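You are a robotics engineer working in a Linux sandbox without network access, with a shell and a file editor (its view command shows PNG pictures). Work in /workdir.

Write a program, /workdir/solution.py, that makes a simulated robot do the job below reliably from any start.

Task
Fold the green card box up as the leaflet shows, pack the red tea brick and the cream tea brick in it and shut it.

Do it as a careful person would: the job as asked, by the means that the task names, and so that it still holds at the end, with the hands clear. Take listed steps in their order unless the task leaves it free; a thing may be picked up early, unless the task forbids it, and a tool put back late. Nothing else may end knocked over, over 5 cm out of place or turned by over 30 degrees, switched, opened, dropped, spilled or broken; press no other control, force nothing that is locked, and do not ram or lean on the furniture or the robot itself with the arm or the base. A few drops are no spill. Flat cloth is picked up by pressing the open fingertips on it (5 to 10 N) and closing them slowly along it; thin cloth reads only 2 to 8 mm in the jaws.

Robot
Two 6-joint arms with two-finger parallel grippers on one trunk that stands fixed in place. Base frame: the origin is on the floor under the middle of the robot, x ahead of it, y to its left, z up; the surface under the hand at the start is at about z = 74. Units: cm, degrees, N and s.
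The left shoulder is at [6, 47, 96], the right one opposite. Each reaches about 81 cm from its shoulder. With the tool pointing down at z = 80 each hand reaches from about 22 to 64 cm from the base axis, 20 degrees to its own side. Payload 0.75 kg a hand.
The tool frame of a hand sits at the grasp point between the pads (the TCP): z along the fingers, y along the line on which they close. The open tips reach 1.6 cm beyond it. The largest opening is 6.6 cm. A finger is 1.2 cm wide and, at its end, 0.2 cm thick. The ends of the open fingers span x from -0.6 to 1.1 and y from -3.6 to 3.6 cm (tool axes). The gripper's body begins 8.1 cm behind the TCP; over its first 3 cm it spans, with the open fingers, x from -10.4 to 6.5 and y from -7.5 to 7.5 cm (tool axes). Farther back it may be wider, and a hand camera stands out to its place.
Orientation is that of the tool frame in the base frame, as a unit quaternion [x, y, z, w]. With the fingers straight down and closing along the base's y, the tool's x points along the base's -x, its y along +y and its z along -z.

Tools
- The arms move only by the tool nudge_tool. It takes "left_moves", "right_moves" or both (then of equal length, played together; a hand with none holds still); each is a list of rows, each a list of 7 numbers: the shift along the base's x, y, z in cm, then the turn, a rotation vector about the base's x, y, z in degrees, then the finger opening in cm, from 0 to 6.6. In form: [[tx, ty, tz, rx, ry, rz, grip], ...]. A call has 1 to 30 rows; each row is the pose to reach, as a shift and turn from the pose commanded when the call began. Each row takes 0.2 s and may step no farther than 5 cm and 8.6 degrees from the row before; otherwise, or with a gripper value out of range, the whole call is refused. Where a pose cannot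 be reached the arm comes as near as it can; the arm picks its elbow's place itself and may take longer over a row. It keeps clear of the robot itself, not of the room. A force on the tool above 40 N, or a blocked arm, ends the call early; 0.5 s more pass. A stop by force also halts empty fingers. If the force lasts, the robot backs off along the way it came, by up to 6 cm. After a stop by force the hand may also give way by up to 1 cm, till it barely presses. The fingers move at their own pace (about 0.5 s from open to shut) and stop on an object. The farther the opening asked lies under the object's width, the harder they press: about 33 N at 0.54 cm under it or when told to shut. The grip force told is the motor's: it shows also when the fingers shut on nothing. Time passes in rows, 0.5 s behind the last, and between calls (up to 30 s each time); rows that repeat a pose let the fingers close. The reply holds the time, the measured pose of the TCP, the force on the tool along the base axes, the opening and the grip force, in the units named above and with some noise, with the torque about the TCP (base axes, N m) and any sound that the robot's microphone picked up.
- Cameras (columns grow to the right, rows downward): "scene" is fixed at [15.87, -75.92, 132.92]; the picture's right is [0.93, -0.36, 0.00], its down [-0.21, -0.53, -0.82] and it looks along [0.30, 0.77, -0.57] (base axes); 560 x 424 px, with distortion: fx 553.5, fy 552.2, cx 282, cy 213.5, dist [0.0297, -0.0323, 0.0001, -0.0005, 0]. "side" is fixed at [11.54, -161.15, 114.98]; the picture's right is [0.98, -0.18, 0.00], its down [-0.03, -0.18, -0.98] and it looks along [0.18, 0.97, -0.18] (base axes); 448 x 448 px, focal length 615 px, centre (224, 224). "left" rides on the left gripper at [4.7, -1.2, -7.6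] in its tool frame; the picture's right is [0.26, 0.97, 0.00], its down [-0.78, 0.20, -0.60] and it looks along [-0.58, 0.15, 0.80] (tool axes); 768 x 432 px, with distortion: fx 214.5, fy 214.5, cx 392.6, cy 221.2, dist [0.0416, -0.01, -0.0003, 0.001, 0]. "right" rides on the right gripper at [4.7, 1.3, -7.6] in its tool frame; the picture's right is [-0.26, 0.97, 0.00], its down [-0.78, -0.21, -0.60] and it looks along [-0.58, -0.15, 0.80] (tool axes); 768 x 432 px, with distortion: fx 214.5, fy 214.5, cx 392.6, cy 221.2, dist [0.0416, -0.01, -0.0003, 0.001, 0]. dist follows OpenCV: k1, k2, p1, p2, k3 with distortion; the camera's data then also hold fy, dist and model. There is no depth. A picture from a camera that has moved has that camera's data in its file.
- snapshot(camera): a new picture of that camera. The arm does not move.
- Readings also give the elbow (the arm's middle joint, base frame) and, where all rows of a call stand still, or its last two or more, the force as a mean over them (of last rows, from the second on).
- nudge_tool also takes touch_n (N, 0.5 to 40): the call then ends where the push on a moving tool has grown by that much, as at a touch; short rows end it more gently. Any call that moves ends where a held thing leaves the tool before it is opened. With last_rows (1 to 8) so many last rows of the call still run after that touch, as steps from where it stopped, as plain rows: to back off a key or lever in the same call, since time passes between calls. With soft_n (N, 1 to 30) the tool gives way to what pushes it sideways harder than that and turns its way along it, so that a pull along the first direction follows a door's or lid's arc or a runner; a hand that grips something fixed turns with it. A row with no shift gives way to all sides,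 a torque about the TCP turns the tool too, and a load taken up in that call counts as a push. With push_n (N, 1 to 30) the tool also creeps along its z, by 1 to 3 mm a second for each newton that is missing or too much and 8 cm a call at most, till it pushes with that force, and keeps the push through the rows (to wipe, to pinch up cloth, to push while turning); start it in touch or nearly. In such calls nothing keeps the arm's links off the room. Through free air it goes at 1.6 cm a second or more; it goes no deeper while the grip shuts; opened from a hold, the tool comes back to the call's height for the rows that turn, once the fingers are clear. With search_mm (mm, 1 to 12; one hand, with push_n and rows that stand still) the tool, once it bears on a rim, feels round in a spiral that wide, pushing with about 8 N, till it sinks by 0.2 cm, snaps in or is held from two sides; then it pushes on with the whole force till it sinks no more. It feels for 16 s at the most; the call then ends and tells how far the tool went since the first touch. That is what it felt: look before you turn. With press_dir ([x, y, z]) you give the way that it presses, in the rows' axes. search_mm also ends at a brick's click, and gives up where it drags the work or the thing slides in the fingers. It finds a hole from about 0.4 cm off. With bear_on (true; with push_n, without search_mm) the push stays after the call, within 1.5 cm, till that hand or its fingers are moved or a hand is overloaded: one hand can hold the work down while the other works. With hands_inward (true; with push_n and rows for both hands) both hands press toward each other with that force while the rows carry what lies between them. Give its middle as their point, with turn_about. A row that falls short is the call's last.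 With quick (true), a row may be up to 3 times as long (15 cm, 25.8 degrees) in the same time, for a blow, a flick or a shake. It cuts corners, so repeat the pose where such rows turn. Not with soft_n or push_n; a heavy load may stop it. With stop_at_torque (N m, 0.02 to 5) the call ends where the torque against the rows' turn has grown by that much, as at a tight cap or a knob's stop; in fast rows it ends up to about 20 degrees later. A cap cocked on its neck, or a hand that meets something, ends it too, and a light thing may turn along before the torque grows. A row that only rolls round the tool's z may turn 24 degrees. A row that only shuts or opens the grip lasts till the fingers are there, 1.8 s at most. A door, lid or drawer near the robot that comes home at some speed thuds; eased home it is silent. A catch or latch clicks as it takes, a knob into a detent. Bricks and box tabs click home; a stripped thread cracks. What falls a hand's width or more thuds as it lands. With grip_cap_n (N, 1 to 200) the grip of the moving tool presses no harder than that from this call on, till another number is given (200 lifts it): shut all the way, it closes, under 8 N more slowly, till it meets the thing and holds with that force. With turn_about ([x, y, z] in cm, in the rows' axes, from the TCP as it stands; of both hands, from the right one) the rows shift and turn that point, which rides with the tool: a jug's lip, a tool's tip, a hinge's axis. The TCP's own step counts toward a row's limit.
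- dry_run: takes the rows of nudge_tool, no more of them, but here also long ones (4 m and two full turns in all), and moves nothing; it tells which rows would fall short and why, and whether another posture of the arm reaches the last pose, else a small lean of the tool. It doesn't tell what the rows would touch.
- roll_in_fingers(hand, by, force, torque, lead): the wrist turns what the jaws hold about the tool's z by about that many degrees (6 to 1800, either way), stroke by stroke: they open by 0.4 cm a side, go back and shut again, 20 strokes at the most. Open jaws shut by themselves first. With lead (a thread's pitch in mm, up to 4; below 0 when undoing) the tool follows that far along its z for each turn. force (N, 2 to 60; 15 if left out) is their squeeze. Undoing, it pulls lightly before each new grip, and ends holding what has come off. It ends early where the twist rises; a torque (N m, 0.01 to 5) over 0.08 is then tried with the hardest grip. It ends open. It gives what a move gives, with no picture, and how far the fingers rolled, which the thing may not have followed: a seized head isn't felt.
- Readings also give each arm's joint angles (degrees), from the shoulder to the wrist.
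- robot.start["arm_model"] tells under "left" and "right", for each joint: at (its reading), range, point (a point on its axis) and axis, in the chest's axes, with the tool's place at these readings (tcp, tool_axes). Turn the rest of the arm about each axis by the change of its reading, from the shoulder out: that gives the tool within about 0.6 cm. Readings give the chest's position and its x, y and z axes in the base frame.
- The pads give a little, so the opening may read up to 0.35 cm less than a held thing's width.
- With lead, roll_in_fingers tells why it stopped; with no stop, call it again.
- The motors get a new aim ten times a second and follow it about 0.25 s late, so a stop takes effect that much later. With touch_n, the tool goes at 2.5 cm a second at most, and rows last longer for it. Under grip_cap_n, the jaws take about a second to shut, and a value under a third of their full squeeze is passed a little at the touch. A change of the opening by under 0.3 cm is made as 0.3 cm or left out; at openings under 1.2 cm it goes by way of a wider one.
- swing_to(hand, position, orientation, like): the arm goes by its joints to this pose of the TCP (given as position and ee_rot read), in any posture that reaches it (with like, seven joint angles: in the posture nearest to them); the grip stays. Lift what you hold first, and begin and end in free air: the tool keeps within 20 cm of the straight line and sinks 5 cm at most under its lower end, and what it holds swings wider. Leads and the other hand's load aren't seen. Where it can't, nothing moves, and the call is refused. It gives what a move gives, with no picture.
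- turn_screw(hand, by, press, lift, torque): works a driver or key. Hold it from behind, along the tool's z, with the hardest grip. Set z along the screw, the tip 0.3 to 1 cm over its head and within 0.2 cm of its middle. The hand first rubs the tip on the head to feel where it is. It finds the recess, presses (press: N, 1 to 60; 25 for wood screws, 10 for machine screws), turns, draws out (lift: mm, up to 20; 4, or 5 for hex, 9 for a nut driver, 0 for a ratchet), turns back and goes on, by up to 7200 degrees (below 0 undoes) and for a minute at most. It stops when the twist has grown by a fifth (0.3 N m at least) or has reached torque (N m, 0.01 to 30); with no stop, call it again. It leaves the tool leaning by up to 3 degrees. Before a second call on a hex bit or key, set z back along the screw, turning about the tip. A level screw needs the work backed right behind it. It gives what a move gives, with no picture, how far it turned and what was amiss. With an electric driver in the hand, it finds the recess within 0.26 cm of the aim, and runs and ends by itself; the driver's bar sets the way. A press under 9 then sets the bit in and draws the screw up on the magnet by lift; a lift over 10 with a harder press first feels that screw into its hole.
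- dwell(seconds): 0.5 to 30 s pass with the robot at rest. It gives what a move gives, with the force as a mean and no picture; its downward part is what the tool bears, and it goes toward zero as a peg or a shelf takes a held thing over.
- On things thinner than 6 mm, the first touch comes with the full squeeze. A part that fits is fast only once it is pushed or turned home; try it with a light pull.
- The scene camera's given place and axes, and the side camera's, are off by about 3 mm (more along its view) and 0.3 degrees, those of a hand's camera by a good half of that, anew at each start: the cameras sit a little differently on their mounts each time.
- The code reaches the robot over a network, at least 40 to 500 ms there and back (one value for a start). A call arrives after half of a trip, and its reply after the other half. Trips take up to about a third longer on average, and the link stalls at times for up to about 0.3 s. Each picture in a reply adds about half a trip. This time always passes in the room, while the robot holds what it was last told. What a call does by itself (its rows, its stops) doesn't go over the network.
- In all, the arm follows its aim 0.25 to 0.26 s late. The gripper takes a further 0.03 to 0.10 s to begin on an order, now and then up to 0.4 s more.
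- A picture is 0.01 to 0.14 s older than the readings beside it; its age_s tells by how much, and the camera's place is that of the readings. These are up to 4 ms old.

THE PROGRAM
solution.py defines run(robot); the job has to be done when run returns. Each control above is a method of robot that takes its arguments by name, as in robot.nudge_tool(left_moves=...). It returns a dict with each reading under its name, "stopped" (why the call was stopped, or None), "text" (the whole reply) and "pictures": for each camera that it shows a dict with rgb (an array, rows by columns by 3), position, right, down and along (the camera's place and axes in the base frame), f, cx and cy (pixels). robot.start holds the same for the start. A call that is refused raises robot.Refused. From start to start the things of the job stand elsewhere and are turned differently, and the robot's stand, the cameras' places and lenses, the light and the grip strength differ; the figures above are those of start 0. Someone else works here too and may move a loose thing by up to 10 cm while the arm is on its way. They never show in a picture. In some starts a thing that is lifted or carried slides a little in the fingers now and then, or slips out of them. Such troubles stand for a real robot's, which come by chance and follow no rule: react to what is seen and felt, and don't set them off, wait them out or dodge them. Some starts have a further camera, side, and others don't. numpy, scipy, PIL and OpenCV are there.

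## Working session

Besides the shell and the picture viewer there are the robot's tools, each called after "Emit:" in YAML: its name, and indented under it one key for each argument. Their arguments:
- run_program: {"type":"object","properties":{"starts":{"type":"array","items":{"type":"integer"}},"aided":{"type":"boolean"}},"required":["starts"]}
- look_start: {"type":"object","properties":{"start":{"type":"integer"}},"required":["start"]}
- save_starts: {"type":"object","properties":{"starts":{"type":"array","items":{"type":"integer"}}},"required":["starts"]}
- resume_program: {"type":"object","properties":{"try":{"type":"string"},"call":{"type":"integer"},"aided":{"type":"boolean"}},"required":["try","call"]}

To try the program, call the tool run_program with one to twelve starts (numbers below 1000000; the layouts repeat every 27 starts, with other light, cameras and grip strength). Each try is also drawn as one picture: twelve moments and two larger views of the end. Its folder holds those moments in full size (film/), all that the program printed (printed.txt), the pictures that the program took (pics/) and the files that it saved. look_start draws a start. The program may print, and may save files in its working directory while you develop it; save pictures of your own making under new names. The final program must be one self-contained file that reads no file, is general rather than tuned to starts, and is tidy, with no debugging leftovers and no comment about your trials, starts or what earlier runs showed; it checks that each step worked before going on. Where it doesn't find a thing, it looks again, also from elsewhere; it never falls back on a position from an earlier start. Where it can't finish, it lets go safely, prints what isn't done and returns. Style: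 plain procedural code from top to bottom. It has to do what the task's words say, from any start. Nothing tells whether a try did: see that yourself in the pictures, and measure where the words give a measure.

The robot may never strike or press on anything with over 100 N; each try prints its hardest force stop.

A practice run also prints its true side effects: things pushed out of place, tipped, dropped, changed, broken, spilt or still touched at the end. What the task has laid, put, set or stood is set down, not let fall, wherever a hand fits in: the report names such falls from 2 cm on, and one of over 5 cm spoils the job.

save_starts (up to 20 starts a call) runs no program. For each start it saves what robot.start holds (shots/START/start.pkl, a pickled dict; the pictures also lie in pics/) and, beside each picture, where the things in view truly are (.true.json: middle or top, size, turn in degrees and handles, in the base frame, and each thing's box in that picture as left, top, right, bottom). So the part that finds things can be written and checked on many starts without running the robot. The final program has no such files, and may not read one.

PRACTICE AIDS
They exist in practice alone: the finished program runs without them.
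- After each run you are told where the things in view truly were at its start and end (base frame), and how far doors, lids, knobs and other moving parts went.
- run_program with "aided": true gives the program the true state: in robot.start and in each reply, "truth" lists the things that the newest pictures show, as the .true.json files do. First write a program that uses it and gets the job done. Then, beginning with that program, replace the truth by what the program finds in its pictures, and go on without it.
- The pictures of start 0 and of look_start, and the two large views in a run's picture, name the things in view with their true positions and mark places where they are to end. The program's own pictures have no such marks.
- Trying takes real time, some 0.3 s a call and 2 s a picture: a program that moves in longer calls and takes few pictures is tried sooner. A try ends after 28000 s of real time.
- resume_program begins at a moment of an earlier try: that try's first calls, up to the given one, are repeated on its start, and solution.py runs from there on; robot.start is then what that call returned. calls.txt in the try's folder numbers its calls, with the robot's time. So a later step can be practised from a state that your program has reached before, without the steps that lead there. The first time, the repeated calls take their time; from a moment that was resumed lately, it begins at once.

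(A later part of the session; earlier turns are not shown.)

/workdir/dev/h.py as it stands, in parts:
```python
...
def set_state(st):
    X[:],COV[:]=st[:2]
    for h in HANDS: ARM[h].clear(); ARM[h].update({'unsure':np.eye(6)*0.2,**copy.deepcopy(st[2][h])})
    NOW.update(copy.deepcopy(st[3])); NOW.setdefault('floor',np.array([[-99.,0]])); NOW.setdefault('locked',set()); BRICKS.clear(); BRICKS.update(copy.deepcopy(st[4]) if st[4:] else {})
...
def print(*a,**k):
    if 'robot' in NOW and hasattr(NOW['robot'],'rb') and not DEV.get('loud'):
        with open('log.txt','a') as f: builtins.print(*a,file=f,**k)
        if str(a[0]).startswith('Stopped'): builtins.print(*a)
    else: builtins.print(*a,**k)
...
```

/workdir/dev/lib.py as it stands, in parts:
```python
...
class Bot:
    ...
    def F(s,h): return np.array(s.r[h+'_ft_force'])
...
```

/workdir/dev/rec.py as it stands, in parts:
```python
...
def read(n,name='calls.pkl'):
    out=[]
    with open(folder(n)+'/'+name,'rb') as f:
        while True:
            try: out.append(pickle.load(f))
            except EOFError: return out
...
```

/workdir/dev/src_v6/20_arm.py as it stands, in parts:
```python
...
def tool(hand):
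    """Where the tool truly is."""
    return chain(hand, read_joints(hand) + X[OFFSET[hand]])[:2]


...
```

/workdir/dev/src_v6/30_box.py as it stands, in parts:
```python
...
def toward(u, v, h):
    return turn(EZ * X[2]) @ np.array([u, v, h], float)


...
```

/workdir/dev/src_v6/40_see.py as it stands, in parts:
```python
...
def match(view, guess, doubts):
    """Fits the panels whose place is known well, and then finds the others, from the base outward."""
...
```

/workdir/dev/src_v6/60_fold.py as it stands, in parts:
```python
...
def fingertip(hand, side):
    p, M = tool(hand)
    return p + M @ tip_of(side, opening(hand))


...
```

View /workdir/runs/080_start61/film.png

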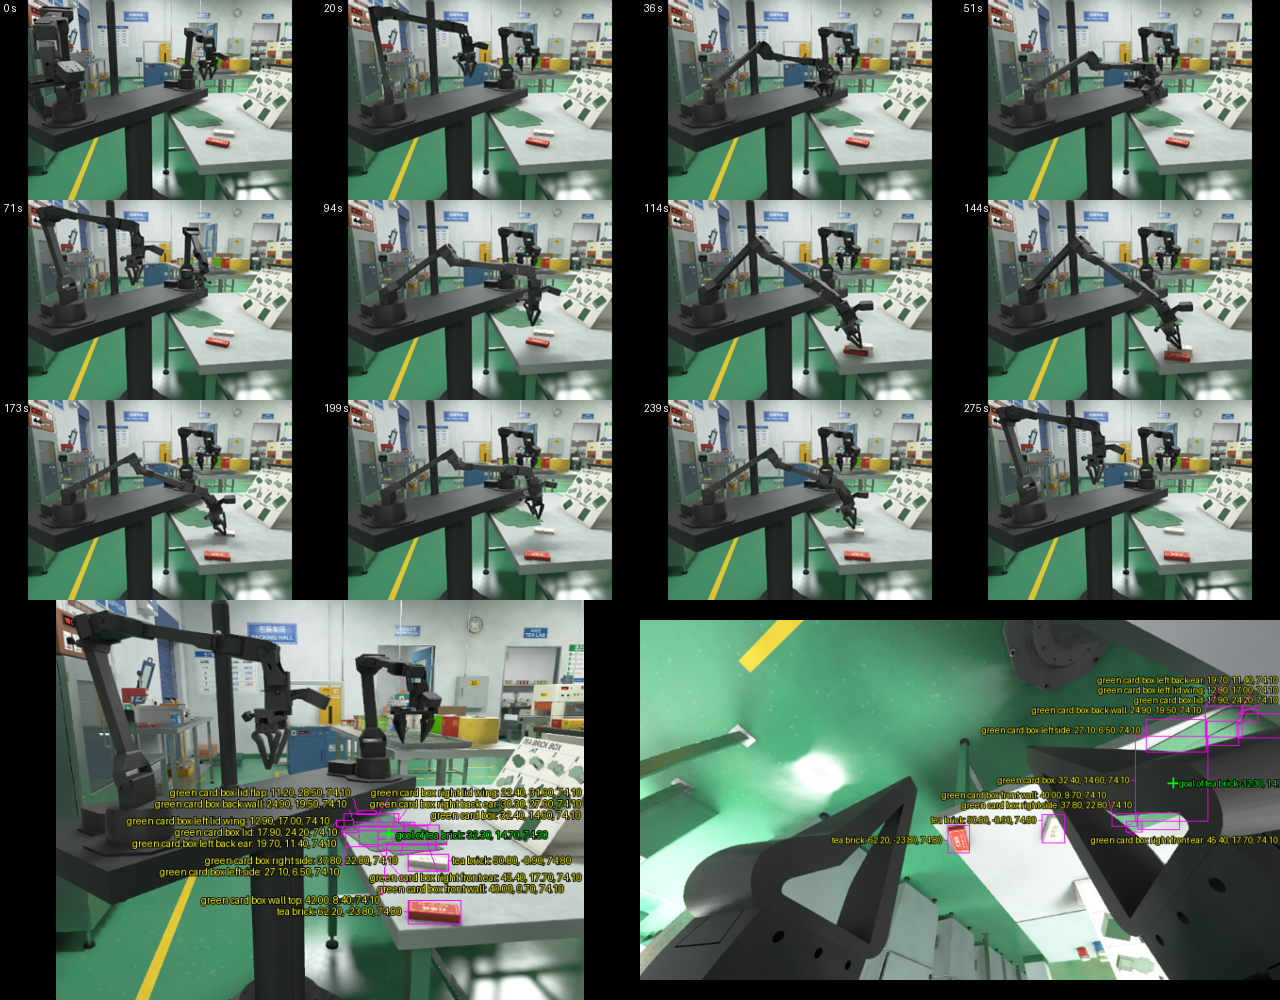

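```bash
cd /workdir && cat src/50_moves.py src/60_fold.py
```

```text
# ---------------------------------------------------------------- getting about and looking

EYE, SIGHT = np.array([4.7, 0.0, -7.6]), np.array([-0.34, 0.0, 0.94])  # a hand's camera and its clearest view
DETOURS = ((0, 0), (4, 0), (9, 2), (15, 5), (6, 12), (14, 22))  # up, and back toward the shoulder


def own_way(hand, p):
    """The azimuth from a hand's shoulder to a place."""
    d = p - ARM[hand]['shoulder']
    return np.arctan2(d[1], d[0]) / RAD


def travel(hand, p, M, grip):
    """Goes through free air by the joints, with a detour where the straight way is tighter than its ends."""
    card, start, goal, best = raised_card(), aimed(hand), (p, M, grip), (-np.inf, None)
    enough = np.minimum(np.minimum(gaps(hand, start, card), gaps(hand, goal, card)), 1.5) - 0.3
    for detours in sorted(itertools.product(DETOURS, DETOURS), key=np.sum):
        stops = [joints(hand, p + EZ * up - heading(own_way(hand, p)) * back, M)
                 for (p, M, _), (up, back) in zip((start, start, goal, goal), ((0, 0), *detours, (0, 0)))]
        stops[0], stops[1:3] = ARM[hand]['aim'] + X[OFFSET[hand]], np.clip(stops[1:3], JOINT_LOW, JOINT_HIGH)
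        path = [q for a, b in zip(stops, stops[1:])
                for q in np.linspace(a, b, 1 + int(np.ceil((np.abs(b - a) / [3, 3, 4, 7, 7, 8]).max())))[1:]] or stops[-1:]
        grips = np.linspace(start[2], grip, len(path) + 1)[1:]
        spare = np.inf
        for q, width in zip(path, grips):
            spare = min(spare, (gaps(hand, (*chain(hand, q)[:2], width), card) - enough).min())
            if spare < best[0]:
                break
        else:
            best = spare, list(zip(path, grips))
        if best[0] >= 0:
            break
    if best[0] < 0: print(f'tight travel {hand} {best[0]:.1f}')  # dev
    ARM[hand]['trim'] = np.zeros(6)
    run_joints(hand, best[1], push=(0, 0, 0))
    recall_command(hand)


def park(hand):
    p = np.array([30, 32 if hand == 'left' else -32, TABLE + 27])
    pose = p, leaning(own_way(hand, p), 0), 6.6
    if not is_at(hand, pose):
        travel(hand, *pose)


def let_go(hand):
    """Stops pushing, opens the fingers a little and draws them back into free air."""
    p, M, grip = aimed(hand)
    if gaps(hand, (p, M, grip), raised_card())[4:].min() < 0:
        go(hand, grip=min(opening(hand) + 1.2, 6.6), push=(0, 0, 0), grip_cap_n=200)
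        shift(hand, EZ * 2 - M[:, 2] * 5)


def viewpoints(hand, target, distance=22):
    """Poses from which a hand's camera sees a place, each from another side."""
    card = raised_card()
    for skew, roll, usual in ((0, 0, 0), (-25, 80, 20), (25, -80, 20), (0, 150, 20), (0, -150, 20)):
        for tilt, far in sorted(itertools.product(range(-20, 46, 5), (0, 4, 9)), key=lambda way: abs(way[0] - usual) + 3 * way[1]):
            M = leaning(own_way(hand, target) + skew, tilt, roll)
            pose = target - M @ (EYE + SIGHT * (distance + far)), M, 6.6
            if margin(hand, [pose]) > 3 and gaps(hand, pose, card).min() > 1:
                yield pose
                break


def expect(angles, spread=25):
    """Notes at about which angles some creases should now be."""
    for name in angles:
        k = ANGLE[name]
        X[k], COV[k], COV[:, k] = angles[name], 0, 0
        COV[k, k] = spread ** 2


def unknown():
    return [name for name in ANGLE if COV[ANGLE[name], ANGLE[name]] > 6 ** 2]


def springy():
    """The creases that are bent and free to move."""
    return {name for name in ANGLE if X[ANGLE[name]] > 3} - NOW['locked']


def look(hand, here=True):
    """Finds the box and the creases in doubt with a hand's camera: from where it is, then from other sides."""
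    doubt(slice(0, 3), (0.4, 0.4, 1.2))
    doubt(OFFSET[hand], 0.1)
    doubt([ANGLE[name] for name in springy()], 1.5)
    middles = [on_panel(name, np.mean(PANELS[name][3], 0))[0] for name in unknown()]
    doubted, seen = set(), False
    for pose in itertools.chain([None] * here, viewpoints(hand, np.mean(middles or [at(0, 0, 0)], 0))):
        if pose:
            travel(hand, *pose)
        found = update(take(hand), *((14, 45) if pose else (4, 9)))
        report(hand, found)  # dev
        if found:
            unmet = {name for name in springy() - doubted for part in NOW['unmet'] if hangs_on(part, name)}
            expect({name: X[ANGLE[name]] for name in unmet}, 15)
            doubted, seen = doubted | unmet, True
            if not unknown():
                return
    if not seen:
        expect({name: X[ANGLE[name]] for name in springy()}, 10)
        find_box(overview())
        report(hand, True)  # dev


def is_at(hand, pose):
    p, M, _ = aimed(hand)
    return np.linalg.norm(p - pose[0]) < 1.5 and np.linalg.norm(turn_of(M @ pose[1].T)) < 5


def approach(hand, pose_for):
    """Goes to a pose that is given by the box's place, and checks that place from there."""
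    if not is_at(hand, pose_for()):
        travel(hand, *pose_for())
        before = X[:3].copy()
        look(hand)
        if apart(X[:3], before) > 3:
            raise Jam('the box has been moved')
    if not is_at(hand, pose_for()):
        travel(hand, *pose_for())


def till(done, step, tries, what, find=None):
    """Repeats a step till it has worked; after a move that ended early the hands let go and look anew."""
    for _ in range(tries):
        if done():
            return
        try:
            step()
        except Jam as jam:
            print('JAM', NOW['robot'].n, what, jam)  # dev
            back_off()
            look('left', False)
            if find:
                find()
    if not done():
        raise GiveUp(what)


def back_off():
    for move in (let_go, park):
        for hand in HANDS:
            with contextlib.suppress(Jam):
                move(hand)


def overview():
    """Pictures of the whole table, from both hands and from the fixed camera."""
    views = []
    park('right')
    for hand, side in zip(HANDS, (-1, 1)):
        for azimuth in (62 * side, 40 * side):
            travel(hand, ARM[hand]['shoulder'] + heading(azimuth) * 36 + EZ * 6, leaning(azimuth, 10), 6.6)
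            views.append(take(hand))
        park(hand)
    return [take('scene')] + views


def survey():
    """Finds the card, the table's edge, the leaflet and the bricks, and learns how far off the arms' readings are."""
    views = overview()
    for view in views[1:]:
        sight_fingertips(view)
    X[:3] = USUAL
    find_box(views)
    for view in views:
        doubt(slice(0, 3), 0.3)
        update(view)
    for hand in HANDS[::-1]:
        map_table(views)
        find_leaflet(views)
        for pose in itertools.islice(viewpoints(hand, at(-4, 0, 0)), 3):
            travel(hand, *pose)
            found = update(take(hand), 14, 45)
            report(hand, found)  # dev
        park(hand)
    for colour in ('red', 'cream'):
        seek_brick(colour, views)
# ---------------------------------------------------------------- folding panels that lie on the table

# panel: the middle of its crease, the way out to its edge, its width
STRIPS = {'flap': ((-23.8, 0), (-1, 0), 3.2), 'inner': ((11.36, 0), (1, 0), 4.39)}
for tag, sign in SIGN.items():
    STRIPS['side' + tag] = ((0, sign * 7.65), (0, sign), 4.15)
    STRIPS['wing' + tag] = ((-18.4, sign * 7.2), (0, sign), 3.35)
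MOST_LEAN = 42


def slope(name):
    """The angle between a panel and the table."""
    return sum(X[ANGLE[part]] for part in (('front', 'top', 'inner') if name == 'inner' else (name,)))


def across(out, lean, style):
    """Tool axes with the jaws across a crease. The fingers lean inward, and tilt along the crease as the style says."""
    (cos, sin), (flip, tilt) = ray(lean), style
    opens = out * cos + EZ * sin
    return turn(opens * tilt) @ axes(out * sin - EZ * cos, flip * opens)


def corner(style):
    """How much lower than the middle of a tilted fingertip its corner lies."""
    return 0.5 * abs(np.sin(style[1] * RAD))


def straddle(name, style, inset, lean, grip, lift=0.0):
    """Tool pose with one fingertip on the card inside a crease and the other, leaning up from it, outside."""
    (u, v), out, _ = STRIPS[name]
    out = toward(*out, 0)
    M = across(out, lean, style)
    height = CARD + lift + 0.2 * max(np.sin(lean * RAD), 0)
    return at(u, v, height) - out * inset - M @ tip_of(-style[0], grip) - across(out, lean, (1, 0))[:, 2] * corner(style), M, grip


def astride(name, style, angle, radius, grip):
    """Tool pose with the fingers on either face of a panel, their tips at a radius from its crease."""
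    (u, v), out, _ = STRIPS[name]
    out, (cos, sin) = toward(*out, 0), ray(angle)
    M = across(out, angle - 90, style)
    return at(u, v, CARD / 2) + (out * cos + EZ * sin) * (radius + corner(style)) - M @ TIP, M, grip


def best_style(hand, way_for):
    """The way round of the jaws and the least tilt that leave a way room enough: that room, and the style."""
    best = None
    for tilt in (0, 10, -10, 18, -18, 25, -25, 32, -32):
        for flip in (1, -1):
            spare = min(room(hand, way_for((flip, tilt))), 1.5) - 0.02 * abs(tilt)
            best = (spare, (flip, tilt)) if best is None or spare > best[0] else best
        if best[0] > 1.3 - 0.02 * abs(tilt):
            break
    return best


def fingertip(hand, side):
    p, M = tool(hand)
    return p + M @ tip_of(side, opening(hand))


def feel_flat_edge(hand, name, style, inset, grip):
    """Rolls on the outer fingertip, which stands on the table, till the inner one lands. Gives that lean."""
    lean, lowest = -(CARD / grip) / RAD - 3, np.inf
    for _ in range(9):
        ARM[hand]['spot'] = tip_of(0, grip)
        go(hand, *straddle(name, style, inset, lean, grip, -CARD - grip * np.sin(lean * RAD)), push=-EZ * 6)
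        height = fingertip(hand, style[0])[2]
        if height > lowest + 0.025:
            break
        lean, lowest = lean + 1, min(lowest, height)
    return lean - max(height - lowest, 0) / grip / RAD


def prise(hand, name, style):
    """Grips from the card inside the crease to the panel's edge, and turns the hand up about the inner fingertip."""
    (u, v), out, width = STRIPS[name]
    out, rest, flip = toward(*out, 0), slope(name), style[0]
    flat = rest < 4
    inset = min(5.8 - width * np.cos(rest * RAD), 1.2 + rest / 16, 2.4)
    lean, span = -5.5 if flat else -1, inset + width * np.cos(rest * RAD)
    go(hand, *straddle(name, style, inset, lean, span + 0.7, width * np.sin(rest * RAD) + 0.9), pace=2.0)
    settle(hand)
    if flat:
        lean = feel_flat_edge(hand, name, style, inset, span + 0.7)
    lean -= 0.8 if flat else 0.45
    press = -EZ * (24 if flat else 18)
    ARM[hand]['spot'] = tip_of(-flip * (0.6 if flat else 1), span)
    go(hand, *straddle(name, style, inset, lean, span + 0.7), push=-EZ * 4, rest=0)
    go(hand, push=press, rest=0)
    go(hand, *straddle(name, style, inset, lean, span - 0.2)[:2], width - 1.4, push=press - out * 3, grip_cap_n=12, rest=3)
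    ARM[hand]['spot'] = tip_of(-flip, span)
    caught=(opening(hand), round(float(fingertip(hand,flip)[2]-fingertip(hand,-flip)[2]),2))  # dev
    follow(hand, [(*straddle(name, style, inset, lean + (MOST_LEAN - lean) * f, span - 0.2 + (width - span) * f)[:2], None)
                  for f in np.linspace(0, 1, 10)[1:]], spin=6, push=-EZ * 18 - out * 3)
    note(hand, f'prise {name} rest {rest:.0f} a {inset:.1f} lean {lean:.1f} span {span:.2f} got {caught}->{opening(hand)} f {NOW["reply"][hand+"_finger_force"]}', name)  # dev
    inset = (at(u, v, 0) - fingertip(hand, -flip)) @ out
    follow(hand, [straddle(name, style, inset, lean, grip) for lean, grip in
                  zip(np.linspace(MOST_LEAN, 30, 5), np.linspace(opening(hand), 6.2, 5))],
           push=-EZ * 5, grip_cap_n=200, rest=0)
    follow(hand, [straddle(name, style, inset, 30, 6.2, 0.5)], push=(0, 0, 0), rest=0)
    follow(hand, [straddle(name, style, inset, 30, 6.2, 5), over(name, style)], pace=2.0, spin=7)


def over(name, style):
    return straddle(name, style, 3.0, 0, 6.6, 6)


def bending(name, style, inset, angle):
    """Tool pose with one fingertip planted inside a crease and the other on the panel's outer face."""
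    radius, (cos, sin) = 0.62 * min(STRIPS[name][2], inset), ray(angle)
    span, height = inset + radius * cos + sin * CARD / 2, radius * sin - (1 + cos) * CARD / 2
    return straddle(name, style, inset, np.arctan2(height, span) / RAD, min(np.hypot(span, height), 6.6))


def bend(hand, name, style, goal):
    """Turns a raised panel on about its crease, well past upright, since it springs back."""
    rest, width = slope(name), STRIPS[name][2]
    inset = min(width + 0.6, 5.9 - width * np.cos(rest * RAD))
    go(hand, *straddle(name, style, inset, 5, 6.6, 4), pace=2.0)
    settle(hand, 0.2)
    ARM[hand]['spot'] = tip_of(-style[0], 4)
    go(hand, *straddle(name, style, inset, 5, 6.6), push=-EZ * 3, rest=0)
    go(hand, push=-EZ * 14, rest=0)
    follow(hand, [bending(name, style, inset, angle) for angle in np.linspace(rest, goal, 14)], push=-EZ * 18, rest=3)
    note(hand, f'bend {name} rest {rest:.0f} g {opening(hand)} f {NOW["reply"][hand+"_finger_force"]} tips {local(fingertip(hand,-style[0]))} {local(fingertip(hand,style[0]))} want {goal}', name)  # dev
    NOW['robot'].dwell(seconds=10)
    follow(hand, [bending(name, style, inset, angle) for angle in np.linspace(goal, 0.6 * goal - 5, 6)[1:]]
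           + [straddle(name, style, inset, 12, 6.6)], push=-EZ * 5, rest=0)
    go(hand, *straddle(name, style, inset, 12, 6.6, 0.5), push=(0, 0, 0), rest=0)
    follow(hand, [straddle(name, style, inset, 12, 6.6, 4.5), over(name, style)], pace=2.0, spin=7)


def strip_way(name, style):
    return [straddle(name, style, inset, lean, 5) for inset, lean in ((1.2, -5), (1.2, 20), (2.7, MOST_LEAN), (4.2, 30))]


def plan_strip(name):
    """The room there is for folding a panel up, and the style and the hand that have most."""
    (u, v), out, width = STRIPS[name]
    landing = at(u, v, 0) + np.outer((-4.5, width + 1.2), toward(*out, 0))
    ground = min(on_table(landing).min(), gap_to_things(landing[1:]) - 1)
    if ground < 0:
        return ground, None, None
    plans = [(*best_style(hand, lambda style: strip_way(name, style)), hand) for hand in HANDS]
    spare, style, hand = max(plans, key=lambda plan: plan[0])
    return min(spare - 0.015 * abs(style[1]), ground + 0.5), style, hand


def work_strip(name, goal):
    """Lifts a panel, or bends it on to a goal once it stands high enough for that."""
    arrange(lambda: plan_strip(name)[0], LID_POSE if hangs_on(name, 'lid') else (40, 13, -50))
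    _, style, hand = plan_strip(name)
    park(other(hand))
    approach(hand, lambda: over(name, style))
    NOW['tries'] += 1
    low = slope(name) < (37, 46)[NOW['tries'] % 3 > 0]
    try:
        if low:
            prise(hand, name, style)
        else:
            NOW['bends'] += 1
            bend(hand, name, style, goal)
    finally:
        expect({name: slope(name) + 22 if low else 0.55 * goal})
        doubt(slice(0, 3), 0.9)
    look(hand)
    for _ in range(0 if slope(name) < 46 else 3):
        before = X[:3].copy(), slope(name)
        expect({name: slope(name)}, 20)
        look(hand, False)
        if apart(X[:3], before[0]) < 0.8 and abs(slope(name) - before[1]) < 5:
            break


def fold_strip(name, goal, enough):
    """Bends a panel up to a goal, so that it springs back to about enough; each further bend gains less."""
    NOW.update(tries=0, bends=0)
    till(lambda: slope(name) >= enough + 3 - 3 * NOW['bends'], lambda: work_strip(name, goal), 14, f'the {name} is not up')


def fold_sides():
    for name in sorted(('side+', 'side-'), key=lambda name: -plan_strip(name)[0]):
        fold_strip(name, 150, 78)
```

```bash
cd /workdir && sed -n '/mark fold the wings/,$p' runs/080_start64/log.txt | cut -c1-150 | head -70
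```

```text
== mark fold the wings and the flap call 440
#443 l 134/155 d(0.0,0.1,-0.0)
#455 prise wing+ rest 0 a 1.2 lean -3.3 span 4.55 got (4.6, -0.25)->1.81 f 0.1 is 0
#459 l 139/155
#473 prise wing+ rest -2 a 1.1 lean -3.4 span 4.40 got (4.44, -0.26)->1.8 f 0.1 is 0
#477 l 134/154 w+=0[-4]
#490 prise wing+ rest -4 a 0.9 lean -3.4 span 4.29 got (4.0, -0.25)->1.83 f 0.1 is 0
#494 l 137/157 at(41.4,5.6,-52) be+=87
#507 prise wing+ rest -4 a 0.9 lean -3.8 span 4.28 got (3.98, -0.24)->2.1 f 0.0 is 0
#511 l 137/155
#522 prise wing+ rest -4 a 0.9 lean -3.7 span 4.27 got (4.06, -0.24)->1.81 f 0.0 is 0
#526 l 137/156
#538 prise wing+ rest -2 a 1.1 lean -3.4 span 4.41 got (4.3, -0.24)->1.81 f 0.0 is 0
#542 l 137/157 at(42.3,5.7,-52)
#556 prise wing+ rest -4 a 0.9 lean -3.4 span 4.26 got (4.08, -0.25)->1.81 f 0.1 is 0
#560 l 133/155
#573 prise wing+ rest -4 a 0.9 lean -3.5 span 4.26 got (4.04, -0.26)->1.83 f 0.1 is 0
#577 l 136/159
#591 prise wing+ rest -4 a 0.9 lean -3.4 span 4.28 got (4.32, -0.27)->1.88 f 0.1 is 0
#595 l 138/158
#609 prise wing+ rest -5 a 0.9 lean -3.7 span 4.25 got (4.05, -0.25)->1.8 f 0.0 is 0
#613 l 139/159 at(43.2,5.6,-50)
#626 prise wing+ rest -5 a 0.9 lean -3.9 span 4.25 got (4.14, -0.25)->1.99 f 0.0 is 0
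#630 l 137/159
#641 prise wing+ rest -4 a 0.9 lean -5.3 span 4.27 got (3.13, -0.26)->1.81 f 0.1 is 2
#645 l 141/159
#659 prise wing+ rest -5 a 0.9 lean -3.5 span 4.26 got (4.19, -0.27)->3.39 f 7.0 is 55
#663 l 131/153 unk be- w+=25[29]
#665 l 150/179 d(-0.2,0.2,-0.4)
#667 l 129/154
#674 prise wing+ rest 29 a 2.4 lean -1.4 span 5.33 got (5.12, -0.14)->1.77 f 0.0 is 129
#678 l 124/146 at(43.0,5.1,-48) w+=65
#680 l 138/158
Stopped: the wing+ is not up. Not done: fold the wings and the flap, raise the back wall, pack the red brick, pack the cream brick, shut the lid.
```

```bash
cd /workdir && for d in runs/080_start*; do echo "== $d: $(grep -c 'prise' $d/log.txt) prises; flat results:"; grep 'prise' $d/log.txt | awk '$5<4 {printf "%s:%s ", $3, $NF}'; echo; grep -E 'JAM|MISS|tight|brought' $d/log.txt | cut -c1-120; done
```

```text
== runs/080_start54: 14 prises; flat results:
side+:19 side-:51 wing+:0 wing+:0 wing+:0 wing+:1 wing+:47 wing-:54 flap:48 
JAM 610 the red brick is not in the box stopped in row 5 (right hand): the held thing left the tool; the commanded pose 
== runs/080_start56: 11 prises; flat results:
side+:53 side-:45 wing+:58 wing-:59 flap:0 flap:55 
== runs/080_start58: 13 prises; flat results:
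side-:45 side+:14 wing+:45 wing-:16 flap:47 
JAM 742 the red brick is not in the box stopped in row 10 (right hand): the held thing left the tool; the commanded pose
== runs/080_start59: 13 prises; flat results:
side+:16 side-:56 wing+:58 wing-:55 flap:0 flap:1 flap:0 flap:53 
== runs/080_start61: 0 prises; flat results:

brought back
brought back
JAM 68 the cream brick is in the way the brick is not in the jaws
brought back
== runs/080_start62: 10 prises; flat results:
side+:23 side-:23 wing+:46 wing-:47 flap:47 
== runs/080_start63: 19 prises; flat results:
side-:19 side+:0 side+:0 side+:1 side+:1 side+:4 side+:45 wing+:4 wing+:52 wing-:20 flap:46 
JAM 487 the wing+ is not up stopped in row 2 (left hand): the force on the tool passed its limit at 40 N (the readings a
== runs/080_start64: 21 prises; flat results:
side+:6 side+:50 side-:0 side-:1 side-:46 wing+:0 wing+:0 wing+:0 wing+:0 wing+:0 wing+:0 wing+:0 wing+:0 wing+:0 wing+:0 wing+:0 wing+:2 wing+:55 
== runs/080_start67: 14 prises; flat results:
side-:54 side+:3 side+:48 wing+:0 wing+:0 wing+:2 wing+:62 wing-:57 flap:57 
== runs/080_start68: 29 prises; flat results:
side+:0 side+:0 side+:1 side+:2 side+:6 side-:0 side-:0 side-:0 side-:0 side-:0 side-:2 side-:48 wing+:0 wing+:0 wing+:2 wing+:49 wing-:0 wing-:1 wing-:0 wing-:4 flap:47 
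```

```bash
cd /workdir && cat dev/rec.py | head -60; cat > dev/prises.py <<'EOF'
import sys,re,glob; sys.path.insert(0,'/workdir/dev')
import h; from h import *
for d in sorted(glob.glob('/workdir/runs/0[78][08]_start*')):
    if not d.split('/')[-1][:3] in sys.argv[1:]: continue
    run=str(int(d.split('/')[-1][:3]))+'_'+d.split('start')[-1]
    marks={n:st for name,n,st in read(run,'marks.pkl') if not isinstance(name,str)}
    for l in open(d+'/log.txt'):
        m=re.match(r'#(\d+) prise (\S+) rest (\S+) a (\S+) lean (\S+) span (\S+) got \((\S+), (\S+)\)->(\S+) f (\S+) is (\S+)',l)
        if not m or float(m[3])>=4: continue
        n=int(m[1]); name=m[2]
        ks=[k for k in marks if k<n][-4:]
        set_state(marks[ks[-2]])
        hand=max(HANDS,key=lambda h_:np.linalg.norm(ARM[h_]['push']))
        (u,v),out,w=STRIPS[name]; out=toward(*out,0); p,M=tool(hand); flip=int(np.sign(M[:,1]@out)); along=np.cross(EZ,out)
        tilt=np.degrees(np.arcsin(M[:,2]@along)); az=np.degrees(np.arcsin(flip*M[:,1]@along))
        ti,to=fingertip(hand,-flip),fingertip(hand,flip); c=at(u,v,0); F=np.array(NOW['reply'][hand+'_ft_force']); ff=NOW['reply'][hand+'_finger_force']
        set_state(marks[ks[-3]]); ti0,to0=fingertip(hand,-flip),fingertip(hand,flip)
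        set_state(marks[ks[-1]]); ti2=fingertip(hand,-flip)
        print(f"{run} {name:5} {hand[0]} fl{flip:+d} tilt{tilt:+3.0f} az{az:+.0f} a{m[4]} lean{m[5]} got{float(m[7])-float(m[6]):+.2f} in{(c-ti0)@out:.2f}>{(c-ti)@out:.2f}>{(c-ti2)@out:.2f} out{(to0-c)@out-w:+.2f}>{(to-c)@out-w:+.2f} z{ti[2]-74:.2f} dz{m[8]} Fz{F[2]:.0f} Fo{F@out:.0f} f{ff:.0f} => {m[9]} {m[11]}")
EOF
python3 dev/prises.py 080
```

```text
import pickle,glob,os,json,sys,io,cv2,numpy as np,time
def pack(r):
    r=dict(r)
    if r.get('pictures'): r['pictures']={k:dict(v,rgb=cv2.imencode('.png',v['rgb'],[cv2.IMWRITE_PNG_COMPRESSION,1])[1]) for k,v in r['pictures'].items()}
    return r
def unpack(r):
    r=dict(r)
    if r.get('pictures'): r['pictures']={k:dict(v,rgb=cv2.imdecode(v['rgb'],1)) for k,v in r['pictures'].items()}
    return r
def folder(n):
    n=str(n).split('_'); return sorted(glob.glob(f'/workdir/runs/{int(n[0]):03d}_start'+(n[1] if n[1:] else '*')))[0]
def read(n,name='calls.pkl'):
    out=[]
    with open(folder(n)+'/'+name,'rb') as f:
        while True:
            try: out.append(pickle.load(f))
            except EOFError: return out
class Rec:
    """records every reply; numbering goes on from n"""
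    def __init__(s,robot,n=0):
        s.rb=robot; s.Refused=robot.Refused; s.n=n; s.f=open('calls.pkl','wb'); s.start=robot.start
        for k in range(n): s.keep(('old',{},{}))
        s.keep(('start',{},pack(s.start)))
    def keep(s,x): pickle.dump(x,s.f); s.f.flush()
    def __getattr__(s,name):
        def call(**kw):
            r=getattr(s.rb,name)(**kw); s.n+=1; s.last=r; s.keep((name,kw,pack(r))); return r
        return call
80_54 side+ l fl+1 tilt +9 az+0 a1.2 lean-3.4 got-0.65 in1.03>0.67>0.89 out+0.78>-0.12 z0.31 dz-0.24 Fz24 Fo7 f10 => 2.81 19
80_54 side- l fl-1 tilt -0 az-1 a1.2 lean-2.9 got-0.22 in1.30>0.83>0.36 out+0.57>+0.14 z0.26 dz-0.26 Fz18 Fo4 f9 => 4.29 51
80_54 wing+ l fl+1 tilt +0 az+0 a1.2 lean-3.5 got+0.00 in1.27>1.15>1.11 out+0.62>+0.04 z0.14 dz-0.26 Fz15 Fo3 f10 => 2.0 0
80_54 wing+ l fl+1 tilt -0 az+0 a1.0 lean-3.5 got-0.06 in1.14>1.03>0.98 out+0.58>-0.07 z0.12 dz-0.25 Fz16 Fo4 f10 => 1.8 0
80_54 wing+ l fl+1 tilt +0 az+0 a1.0 lean-3.9 got-0.33 in1.08>0.73>0.84 out+0.58>-0.06 z0.14 dz-0.26 Fz12 Fo3 f10 => 1.83 0
80_54 wing+ l fl+1 tilt +0 az+0 a1.0 lean-4.3 got-0.55 in1.04>0.52>0.74 out+0.61>-0.08 z0.16 dz-0.28 Fz14 Fo4 f6 => 2.06 1
80_54 wing+ l fl+1 tilt +0 az+0 a1.0 lean-3.8 got-0.24 in1.14>0.79>0.37 out+0.58>-0.03 z0.14 dz-0.25 Fz16 Fo6 f10 => 3.19 47
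80_54 wing- l fl+1 tilt -1 az-0 a1.2 lean-3.6 got-0.58 in1.09>0.70>0.57 out+0.71>-0.09 z0.11 dz-0.22 Fz25 Fo7 f8 => 3.45 54
80_54 flap  l fl+1 tilt +1 az+0 a1.2 lean-4.4 got-0.40 in1.13>0.29>0.17 out+0.67>+0.50 z0.12 dz-0.26 Fz23 Fo7 f7 => 3.07 48
80_56 side+ l fl+1 tilt -0 az-0 a1.2 lean-3.2 got-0.60 in1.14>0.75>1.00 out+0.84>-0.16 z0.25 dz-0.26 Fz24 Fo7 f10 => 4.3 53
80_56 side- l fl-1 tilt -0 az-1 a1.2 lean-3.6 got-0.91 in1.06>0.28>-0.07 out+0.78>+0.01 z0.22 dz-0.25 Fz18 Fo5 f9 => 3.79 45
80_56 wing+ l fl+1 tilt +0 az+1 a1.2 lean-3.5 got-0.18 in1.21>0.80>0.67 out+0.57>+0.21 z0.17 dz-0.27 Fz16 Fo6 f9 => 3.58 58
80_56 wing- l fl-1 tilt -0 az-0 a1.2 lean-3.2 got-0.21 in1.24>0.86>0.79 out+0.56>+0.12 z0.19 dz-0.25 Fz22 Fo6 f10 => 3.7 59
80_56 flap  l fl+1 tilt +1 az+0 a1.2 lean-3.9 got+0.45 in0.99>0.80>0.60 out+0.89>+0.84 z0.14 dz-0.28 Fz26 Fo9 f9 => 1.68 0
80_56 flap  l fl+1 tilt +0 az+0 a1.2 lean-3.8 got-0.49 in0.97>0.72>0.70 out+0.81>-0.04 z0.16 dz-0.25 Fz21 Fo5 f10 => 3.46 55
80_58 side- l fl+1 tilt+10 az-0 a1.2 lean-3.3 got-0.25 in1.20>0.77>0.62 out+0.66>+0.17 z0.26 dz-0.25 Fz29 Fo9 f8 => 3.89 45
80_58 side+ l fl+1 tilt -0 az+1 a1.2 lean-2.9 got-0.19 in1.03>0.75>0.56 out+0.83>+0.25 z0.20 dz-0.27 Fz16 Fo5 f12 => 2.97 14
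80_58 wing+ l fl+1 tilt +0 az+1 a1.2 lean-3.4 got-0.23 in1.09>0.72>0.43 out+0.68>+0.24 z0.13 dz-0.26 Fz17 Fo7 f10 => 2.89 45
80_58 wing- l fl-1 tilt -0 az-0 a1.2 lean-3.9 got-0.69 in1.14>0.58>0.39 out+0.71>-0.07 z0.17 dz-0.25 Fz29 Fo6 f8 => 2.02 16
80_58 flap  l fl+1 tilt +0 az+1 a1.2 lean-3.8 got-0.59 in1.06>0.58>0.51 out+0.83>+0.02 z0.18 dz-0.23 Fz24 Fo10 f10 => 2.89 47
80_59 side+ l fl+1 tilt -0 az-0 a1.2 lean-3.8 got-0.82 in1.05>0.58>0.77 out+0.84>-0.21 z0.15 dz-0.26 Fz24 Fo7 f10 => 2.85 16
80_59 side- l fl-1 tilt -0 az+0 a1.2 lean-2.8 got+0.08 in1.39>1.07>0.65 out+0.61>+0.20 z0.18 dz-0.27 Fz16 Fo5 f10 => 4.49 56
80_59 wing+ l fl+1 tilt +1 az+0 a1.2 lean-3.1 got-0.16 in1.21>0.91>0.61 out+0.70>+0.12 z0.11 dz-0.26 Fz16 Fo5 f10 => 3.54 58
80_59 wing- l fl+1 tilt -0 az+0 a1.2 lean-3.4 got-0.64 in1.11>0.62>0.57 out+0.75>-0.07 z0.10 dz-0.24 Fz22 Fo7 f9 => 3.5 55
80_59 flap  l fl+1 tilt +1 az+1 a1.2 lean-5.2 got-0.65 in1.07>-0.17>0.04 out+0.75>+0.71 z0.05 dz-0.28 Fz27 Fo11 f5 => 1.61 0
80_59 flap  l fl+1 tilt +1 az+1 a1.2 lean-4.1 got-0.23 in1.00>0.18>0.11 out+0.79>+0.75 z0.04 dz-0.25 Fz27 Fo7 f9 => 1.63 1
80_59 flap  l fl+1 tilt +1 az+1 a1.2 lean-5.3 got-0.77 in1.01>-0.37>-0.22 out+0.83>+0.79 z0.06 dz-0.28 Fz28 Fo12 f6 => 1.61 0
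80_59 flap  l fl+1 tilt +1 az+0 a1.2 lean-3.9 got-0.60 in1.22>0.65>0.52 out+0.61>-0.08 z0.08 dz-0.24 Fz22 Fo7 f9 => 3.36 53
80_62 side+ l fl+1 tilt +0 az-0 a1.2 lean-2.9 got-0.04 in1.27>1.14>0.61 out+0.64>+0.02 z0.28 dz-0.27 Fz20 Fo4 f11 => 3.54 23
80_62 side- l fl-1 tilt -0 az-0 a1.2 lean-3.0 got-0.04 in1.31>0.96>0.33 out+0.53>+0.19 z0.32 dz-0.28 Fz20 Fo6 f12 => 2.7 23
80_62 wing+ l fl+1 tilt -0 az-0 a1.2 lean-3.8 got-0.40 in1.23>0.76>0.38 out+0.54>+0.03 z0.16 dz-0.28 Fz16 Fo7 f11 => 2.9 46
80_62 wing- l fl-1 tilt -0 az-0 a1.2 lean-3.7 got-0.78 in1.10>0.33>0.11 out+0.67>+0.08 z0.13 dz-0.24 Fz25 Fo8 f11 => 3.04 47
80_62 flap  l fl+1 tilt +1 az-0 a1.2 lean-4.4 got-1.04 in1.02>0.29>0.46 out+0.79>-0.13 z0.08 dz-0.23 Fz24 Fo8 f11 => 2.96 47
80_63 side- l fl+1 tilt+17 az+0 a1.2 lean-3.1 got-0.27 in1.31>0.49>0.34 out+0.69>+0.44 z0.35 dz-0.22 Fz23 Fo5 f8 => 2.94 19
80_63 side+ l fl+1 tilt-25 az-0 a1.2 lean-2.3 got+0.00 in1.30>1.21>1.01 out+0.60>-0.01 z0.39 dz-0.21 Fz18 Fo6 f11 => 2.65 0
80_63 side+ l fl+1 tilt-24 az-0 a1.1 lean-2.5 got-0.03 in1.20>1.00>0.80 out+0.58>+0.09 z0.36 dz-0.22 Fz18 Fo7 f11 => 2.52 0
80_63 side+ l fl+1 tilt-25 az-0 a1.1 lean-2.7 got-0.16 in1.11>0.94>0.91 out+0.69>+0.05 z0.36 dz-0.21 Fz17 Fo6 f12 => 2.54 1
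80_63 side+ l fl+1 tilt-18 az+0 a1.1 lean-2.9 got-0.06 in1.24>1.08>0.95 out+0.47>-0.01 z0.28 dz-0.26 Fz17 Fo6 f11 => 2.56 1
80_63 side+ l fl+1 tilt-18 az+0 a1.1 lean-2.5 got-0.17 in1.07>0.91>0.85 out+0.69>+0.01 z0.30 dz-0.24 Fz16 Fo8 f10 => 2.88 4
80_63 side+ l fl+1 tilt-18 az-0 a1.3 lean-2.6 got-0.10 in1.36>1.17>0.24 out+0.67>+0.06 z0.31 dz-0.21 Fz19 Fo8 f11 => 3.72 45
80_63 wing+ l fl+1 tilt +0 az+0 a1.2 lean-3.8 got-0.54 in1.21>0.71>0.87 out+0.64>-0.05 z0.09 dz-0.26 Fz16 Fo6 f12 => 1.93 4
80_63 wing+ l fl+1 tilt +0 az+0 a1.2 lean-3.5 got-0.39 in1.24>0.79>0.26 out+0.67>+0.05 z0.11 dz-0.26 Fz18 Fo7 f12 => 2.92 52
80_63 wing- l fl-1 tilt -1 az-1 a1.2 lean-4.1 got-0.64 in1.21>0.32>0.45 out+0.68>+0.23 z0.09 dz-0.25 Fz28 Fo8 f11 => 2.1 20
80_63 flap  l fl+1 tilt +0 az+0 a1.2 lean-4.1 got-0.77 in0.99>0.41>0.53 out+0.82>+0.01 z0.11 dz-0.23 Fz21 Fo6 f12 => 2.92 46
80_64 side+ l fl+1 tilt -0 az+0 a1.2 lean-3.3 got-0.34 in1.29>0.93>0.92 out+0.73>-0.08 z0.29 dz-0.25 Fz16 Fo9 f9 => 2.75 6
80_64 side+ l fl+1 tilt -0 az+0 a1.4 lean-2.7 got-0.33 in1.30>1.06>0.67 out+0.72>-0.00 z0.27 dz-0.27 Fz17 Fo6 f9 => 3.76 50
80_64 side- l fl-1 tilt -0 az-0 a1.2 lean-3.3 got-0.09 in1.38>1.01>0.83 out+0.56>+0.09 z0.24 dz-0.3 Fz23 Fo5 f10 => 2.58 0
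80_64 side- l fl-1 tilt +0 az-0 a1.1 lean-3.7 got-0.49 in0.97>0.53>0.37 out+0.66>+0.08 z0.22 dz-0.29 Fz18 Fo4 f9 => 2.92 1
80_64 side- l fl-1 tilt -0 az-0 a1.1 lean-3.7 got-0.87 in0.91>0.33>-0.23 out+0.76>-0.07 z0.24 dz-0.29 Fz16 Fo4 f10 => 3.79 46
80_64 wing+ l fl+1 tilt +0 az-0 a1.2 lean-3.3 got+0.05 in1.32>1.01>0.96 out+0.54>+0.23 z0.24 dz-0.25 Fz17 Fo7 f9 => 1.81 0
80_64 wing+ l fl+1 tilt -0 az+1 a1.1 lean-3.4 got+0.04 in1.16>0.90>0.76 out+0.51>+0.19 z0.25 dz-0.26 Fz17 Fo6 f9 => 1.8 0
80_64 wing+ l fl+1 tilt -0 az+0 a0.9 lean-3.4 got-0.29 in0.83>0.53>0.43 out+0.78>+0.11 z0.23 dz-0.25 Fz20 Fo5 f9 => 1.83 0
80_64 wing+ l fl+1 tilt +0 az+0 a0.9 lean-3.8 got-0.30 in0.77>0.34>0.20 out+0.81>+0.29 z0.20 dz-0.24 Fz24 Fo4 f0 => 2.1 0
80_64 wing+ l fl+1 tilt +0 az+0 a0.9 lean-3.7 got-0.21 in0.86>0.60>0.36 out+0.73>+0.10 z0.23 dz-0.24 Fz17 Fo5 f9 => 1.81 0
80_64 wing+ l fl+1 tilt +0 az+0 a1.1 lean-3.4 got-0.11 in0.96>0.86>0.64 out+0.76>+0.08 z0.22 dz-0.24 Fz17 Fo4 f10 => 1.81 0
80_64 wing+ l fl+1 tilt +0 az+1 a0.9 lean-3.4 got-0.18 in0.83>0.68>0.51 out+0.69>+0.04 z0.22 dz-0.25 Fz16 Fo5 f10 => 1.81 0
80_64 wing+ l fl+1 tilt +0 az+0 a0.9 lean-3.5 got-0.22 in0.89>0.54>0.36 out+0.69>+0.14 z0.23 dz-0.26 Fz18 Fo5 f10 => 1.83 0
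80_64 wing+ l fl+1 tilt +0 az+0 a0.9 lean-3.4 got+0.04 in1.09>1.01>0.89 out+0.49>-0.05 z0.25 dz-0.27 Fz10 Fo4 f10 => 1.88 0
80_64 wing+ l fl+1 tilt -0 az+1 a0.9 lean-3.7 got-0.20 in1.00>0.55>0.45 out+0.58>+0.14 z0.24 dz-0.25 Fz15 Fo5 f10 => 1.8 0
80_64 wing+ l fl+1 tilt +1 az+0 a0.9 lean-3.9 got-0.11 in0.88>0.61>0.44 out+0.71>+0.17 z0.24 dz-0.25 Fz22 Fo4 f10 => 1.99 0
80_64 wing+ l fl+1 tilt -1 az+1 a0.9 lean-5.3 got-1.14 in0.94>-0.19>0.42 out+0.59>-0.04 z0.25 dz-0.26 Fz15 Fo7 f7 => 1.81 2
80_64 wing+ l fl+1 tilt +0 az+0 a0.9 lean-3.5 got-0.07 in1.00>0.75>0.27 out+0.60>+0.08 z0.27 dz-0.27 Fz15 Fo5 f10 => 3.39 55
80_67 side- l fl+1 tilt+18 az-0 a1.2 lean-2.8 got+0.12 in1.20>0.95>0.81 out+0.82>+0.36 z0.34 dz-0.24 Fz26 Fo5 f7 => 4.4 54
80_67 side+ l fl+1 tilt -0 az+0 a1.2 lean-3.0 got+0.01 in1.27>1.01>0.87 out+0.72>+0.20 z0.20 dz-0.28 Fz18 Fo6 f9 => 2.53 3
80_67 side+ l fl+1 tilt -0 az+0 a1.2 lean-3.3 got-0.49 in1.26>0.68>0.18 out+0.59>+0.06 z0.18 dz-0.27 Fz17 Fo5 f10 => 3.91 48
80_67 wing+ l fl+1 tilt +0 az+0 a1.2 lean-3.5 got-0.15 in1.32>0.93>1.02 out+0.52>+0.11 z0.14 dz-0.26 Fz14 Fo6 f10 => 1.76 0
80_67 wing+ l fl+1 tilt +0 az+0 a1.1 lean-3.5 got-0.14 in1.02>0.71>0.61 out+0.68>+0.20 z0.16 dz-0.26 Fz16 Fo3 f10 => 2.06 0
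80_67 wing+ l fl+1 tilt +0 az+1 a1.1 lean-3.4 got-0.16 in1.09>0.71>0.71 out+0.63>+0.21 z0.14 dz-0.27 Fz14 Fo4 f10 => 2.09 2
80_67 wing+ l fl+1 tilt -0 az+0 a1.1 lean-3.5 got+0.13 in1.37>1.14>0.87 out+0.44>+0.11 z0.14 dz-0.26 Fz17 Fo6 f9 => 3.71 62
80_67 wing- l fl-1 tilt -0 az-0 a1.2 lean-3.5 got-0.20 in1.29>1.00>0.68 out+0.56>-0.00 z0.16 dz-0.26 Fz20 Fo7 f10 => 3.57 57
80_67 flap  l fl+1 tilt +0 az+1 a1.2 lean-4.0 got-0.42 in1.18>0.76>0.70 out+0.64>+0.01 z0.09 dz-0.24 Fz23 Fo7 f9 => 3.49 57
80_68 side+ r fl-1 tilt+10 az+0 a1.2 lean-2.9 got-0.04 in1.25>0.98>1.05 out+0.73>+0.18 z0.14 dz-0.23 Fz16 Fo6 f10 => 2.66 0
80_68 side+ r fl-1 tilt+10 az-0 a1.2 lean-2.4 got+0.02 in1.25>1.06>0.98 out+0.67>+0.17 z0.15 dz-0.23 Fz16 Fo7 f10 => 2.53 0
80_68 side+ r fl-1 tilt+10 az+0 a1.2 lean-2.7 got-0.12 in1.15>0.77>0.75 out+0.64>+0.32 z0.16 dz-0.23 Fz16 Fo4 f11 => 2.82 1
80_68 side+ r fl-1 tilt+10 az+0 a1.3 lean-2.5 got+0.05 in1.40>1.15>1.20 out+0.49>+0.17 z0.16 dz-0.22 Fz16 Fo7 f10 => 2.59 2
80_68 side+ r fl-1 tilt +9 az-0 a1.3 lean-2.2 got-0.16 in1.23>1.00>1.07 out+0.72>+0.15 z0.16 dz-0.21 Fz17 Fo3 f11 => 2.53 6
80_68 side- l fl-1 tilt -0 az-0 a1.2 lean-2.8 got-0.01 in1.31>0.97>0.86 out+0.64>+0.22 z0.24 dz-0.24 Fz19 Fo5 f11 => 2.53 0
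80_68 side- l fl-1 tilt +0 az-0 a1.3 lean-2.7 got+0.00 in1.29>1.09>1.02 out+0.57>+0.17 z0.24 dz-0.25 Fz21 Fo5 f10 => 2.53 0
80_68 side- l fl-1 tilt -0 az-1 a1.3 lean-2.6 got-0.23 in1.32>0.87>0.84 out+0.74>+0.15 z0.23 dz-0.25 Fz16 Fo4 f11 => 2.69 0
80_68 side- l fl-1 tilt +0 az-0 a1.3 lean-2.6 got-0.03 in1.33>0.96>0.83 out+0.70>+0.27 z0.23 dz-0.25 Fz19 Fo5 f10 => 2.56 0
80_68 side- l fl-1 tilt -0 az+0 a1.2 lean-2.7 got-0.10 in1.32>0.92>0.89 out+0.55>+0.17 z0.21 dz-0.24 Fz20 Fo5 f10 => 2.53 0
80_68 side- l fl-1 tilt -0 az-0 a1.2 lean-2.6 got-0.04 in1.29>1.01>0.91 out+0.50>+0.18 z0.20 dz-0.25 Fz18 Fo5 f10 => 2.94 2
80_68 side- l fl-1 tilt +0 az-0 a1.4 lean-2.5 got-0.09 in1.38>1.04>0.12 out+0.64>+0.25 z0.21 dz-0.25 Fz18 Fo4 f10 => 4.13 48
80_68 wing+ l fl+1 tilt +0 az+0 a1.2 lean-3.6 got-0.20 in1.29>0.83>0.90 out+0.57>+0.16 z0.13 dz-0.27 Fz18 Fo5 f10 => 1.86 0
80_68 wing+ l fl+1 tilt +0 az+0 a1.1 lean-3.6 got-0.02 in1.12>0.92>0.84 out+0.61>+0.11 z0.14 dz-0.27 Fz15 Fo5 f10 => 1.95 0
80_68 wing+ l fl+1 tilt -1 az+1 a1.0 lean-5.2 got-1.11 in0.95>-0.00>0.54 out+0.70>-0.10 z0.12 dz-0.27 Fz16 Fo6 f10 => 1.82 2
80_68 wing+ l fl+1 tilt +0 az+0 a1.0 lean-3.6 got-0.11 in1.08>0.78>-0.01 out+0.52>+0.08 z0.13 dz-0.28 Fz16 Fo4 f10 => 2.98 49
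80_68 wing- l fl-1 tilt -0 az-0 a1.2 lean-3.1 got-0.26 in1.09>0.73>0.76 out+0.67>+0.20 z0.11 dz-0.23 Fz18 Fo6 f10 => 1.86 0
80_68 wing- l fl-1 tilt -1 az-0 a1.1 lean-3.4 got-0.55 in1.05>0.39>0.29 out+0.69>+0.15 z0.12 dz-0.23 Fz19 Fo6 f10 => 1.76 1
80_68 wing- l fl-1 tilt -1 az-1 a1.2 lean-5.2 got-0.98 in1.12>-0.47>0.37 out+0.66>+0.62 z0.14 dz-0.28 Fz30 Fo14 f6 => 1.79 0
80_68 wing- l fl-1 tilt -0 az-0 a1.2 lean-3.4 got-0.56 in1.13>0.70>0.50 out+0.76>-0.03 z0.13 dz-0.25 Fz21 Fo6 f10 => 1.82 4
80_68 flap  l fl+1 tilt +0 az+0 a1.2 lean-3.8 got-0.69 in1.07>0.63>0.42 out+0.78>-0.13 z0.06 dz-0.22 Fz25 Fo7 f12 => 2.98 47
```

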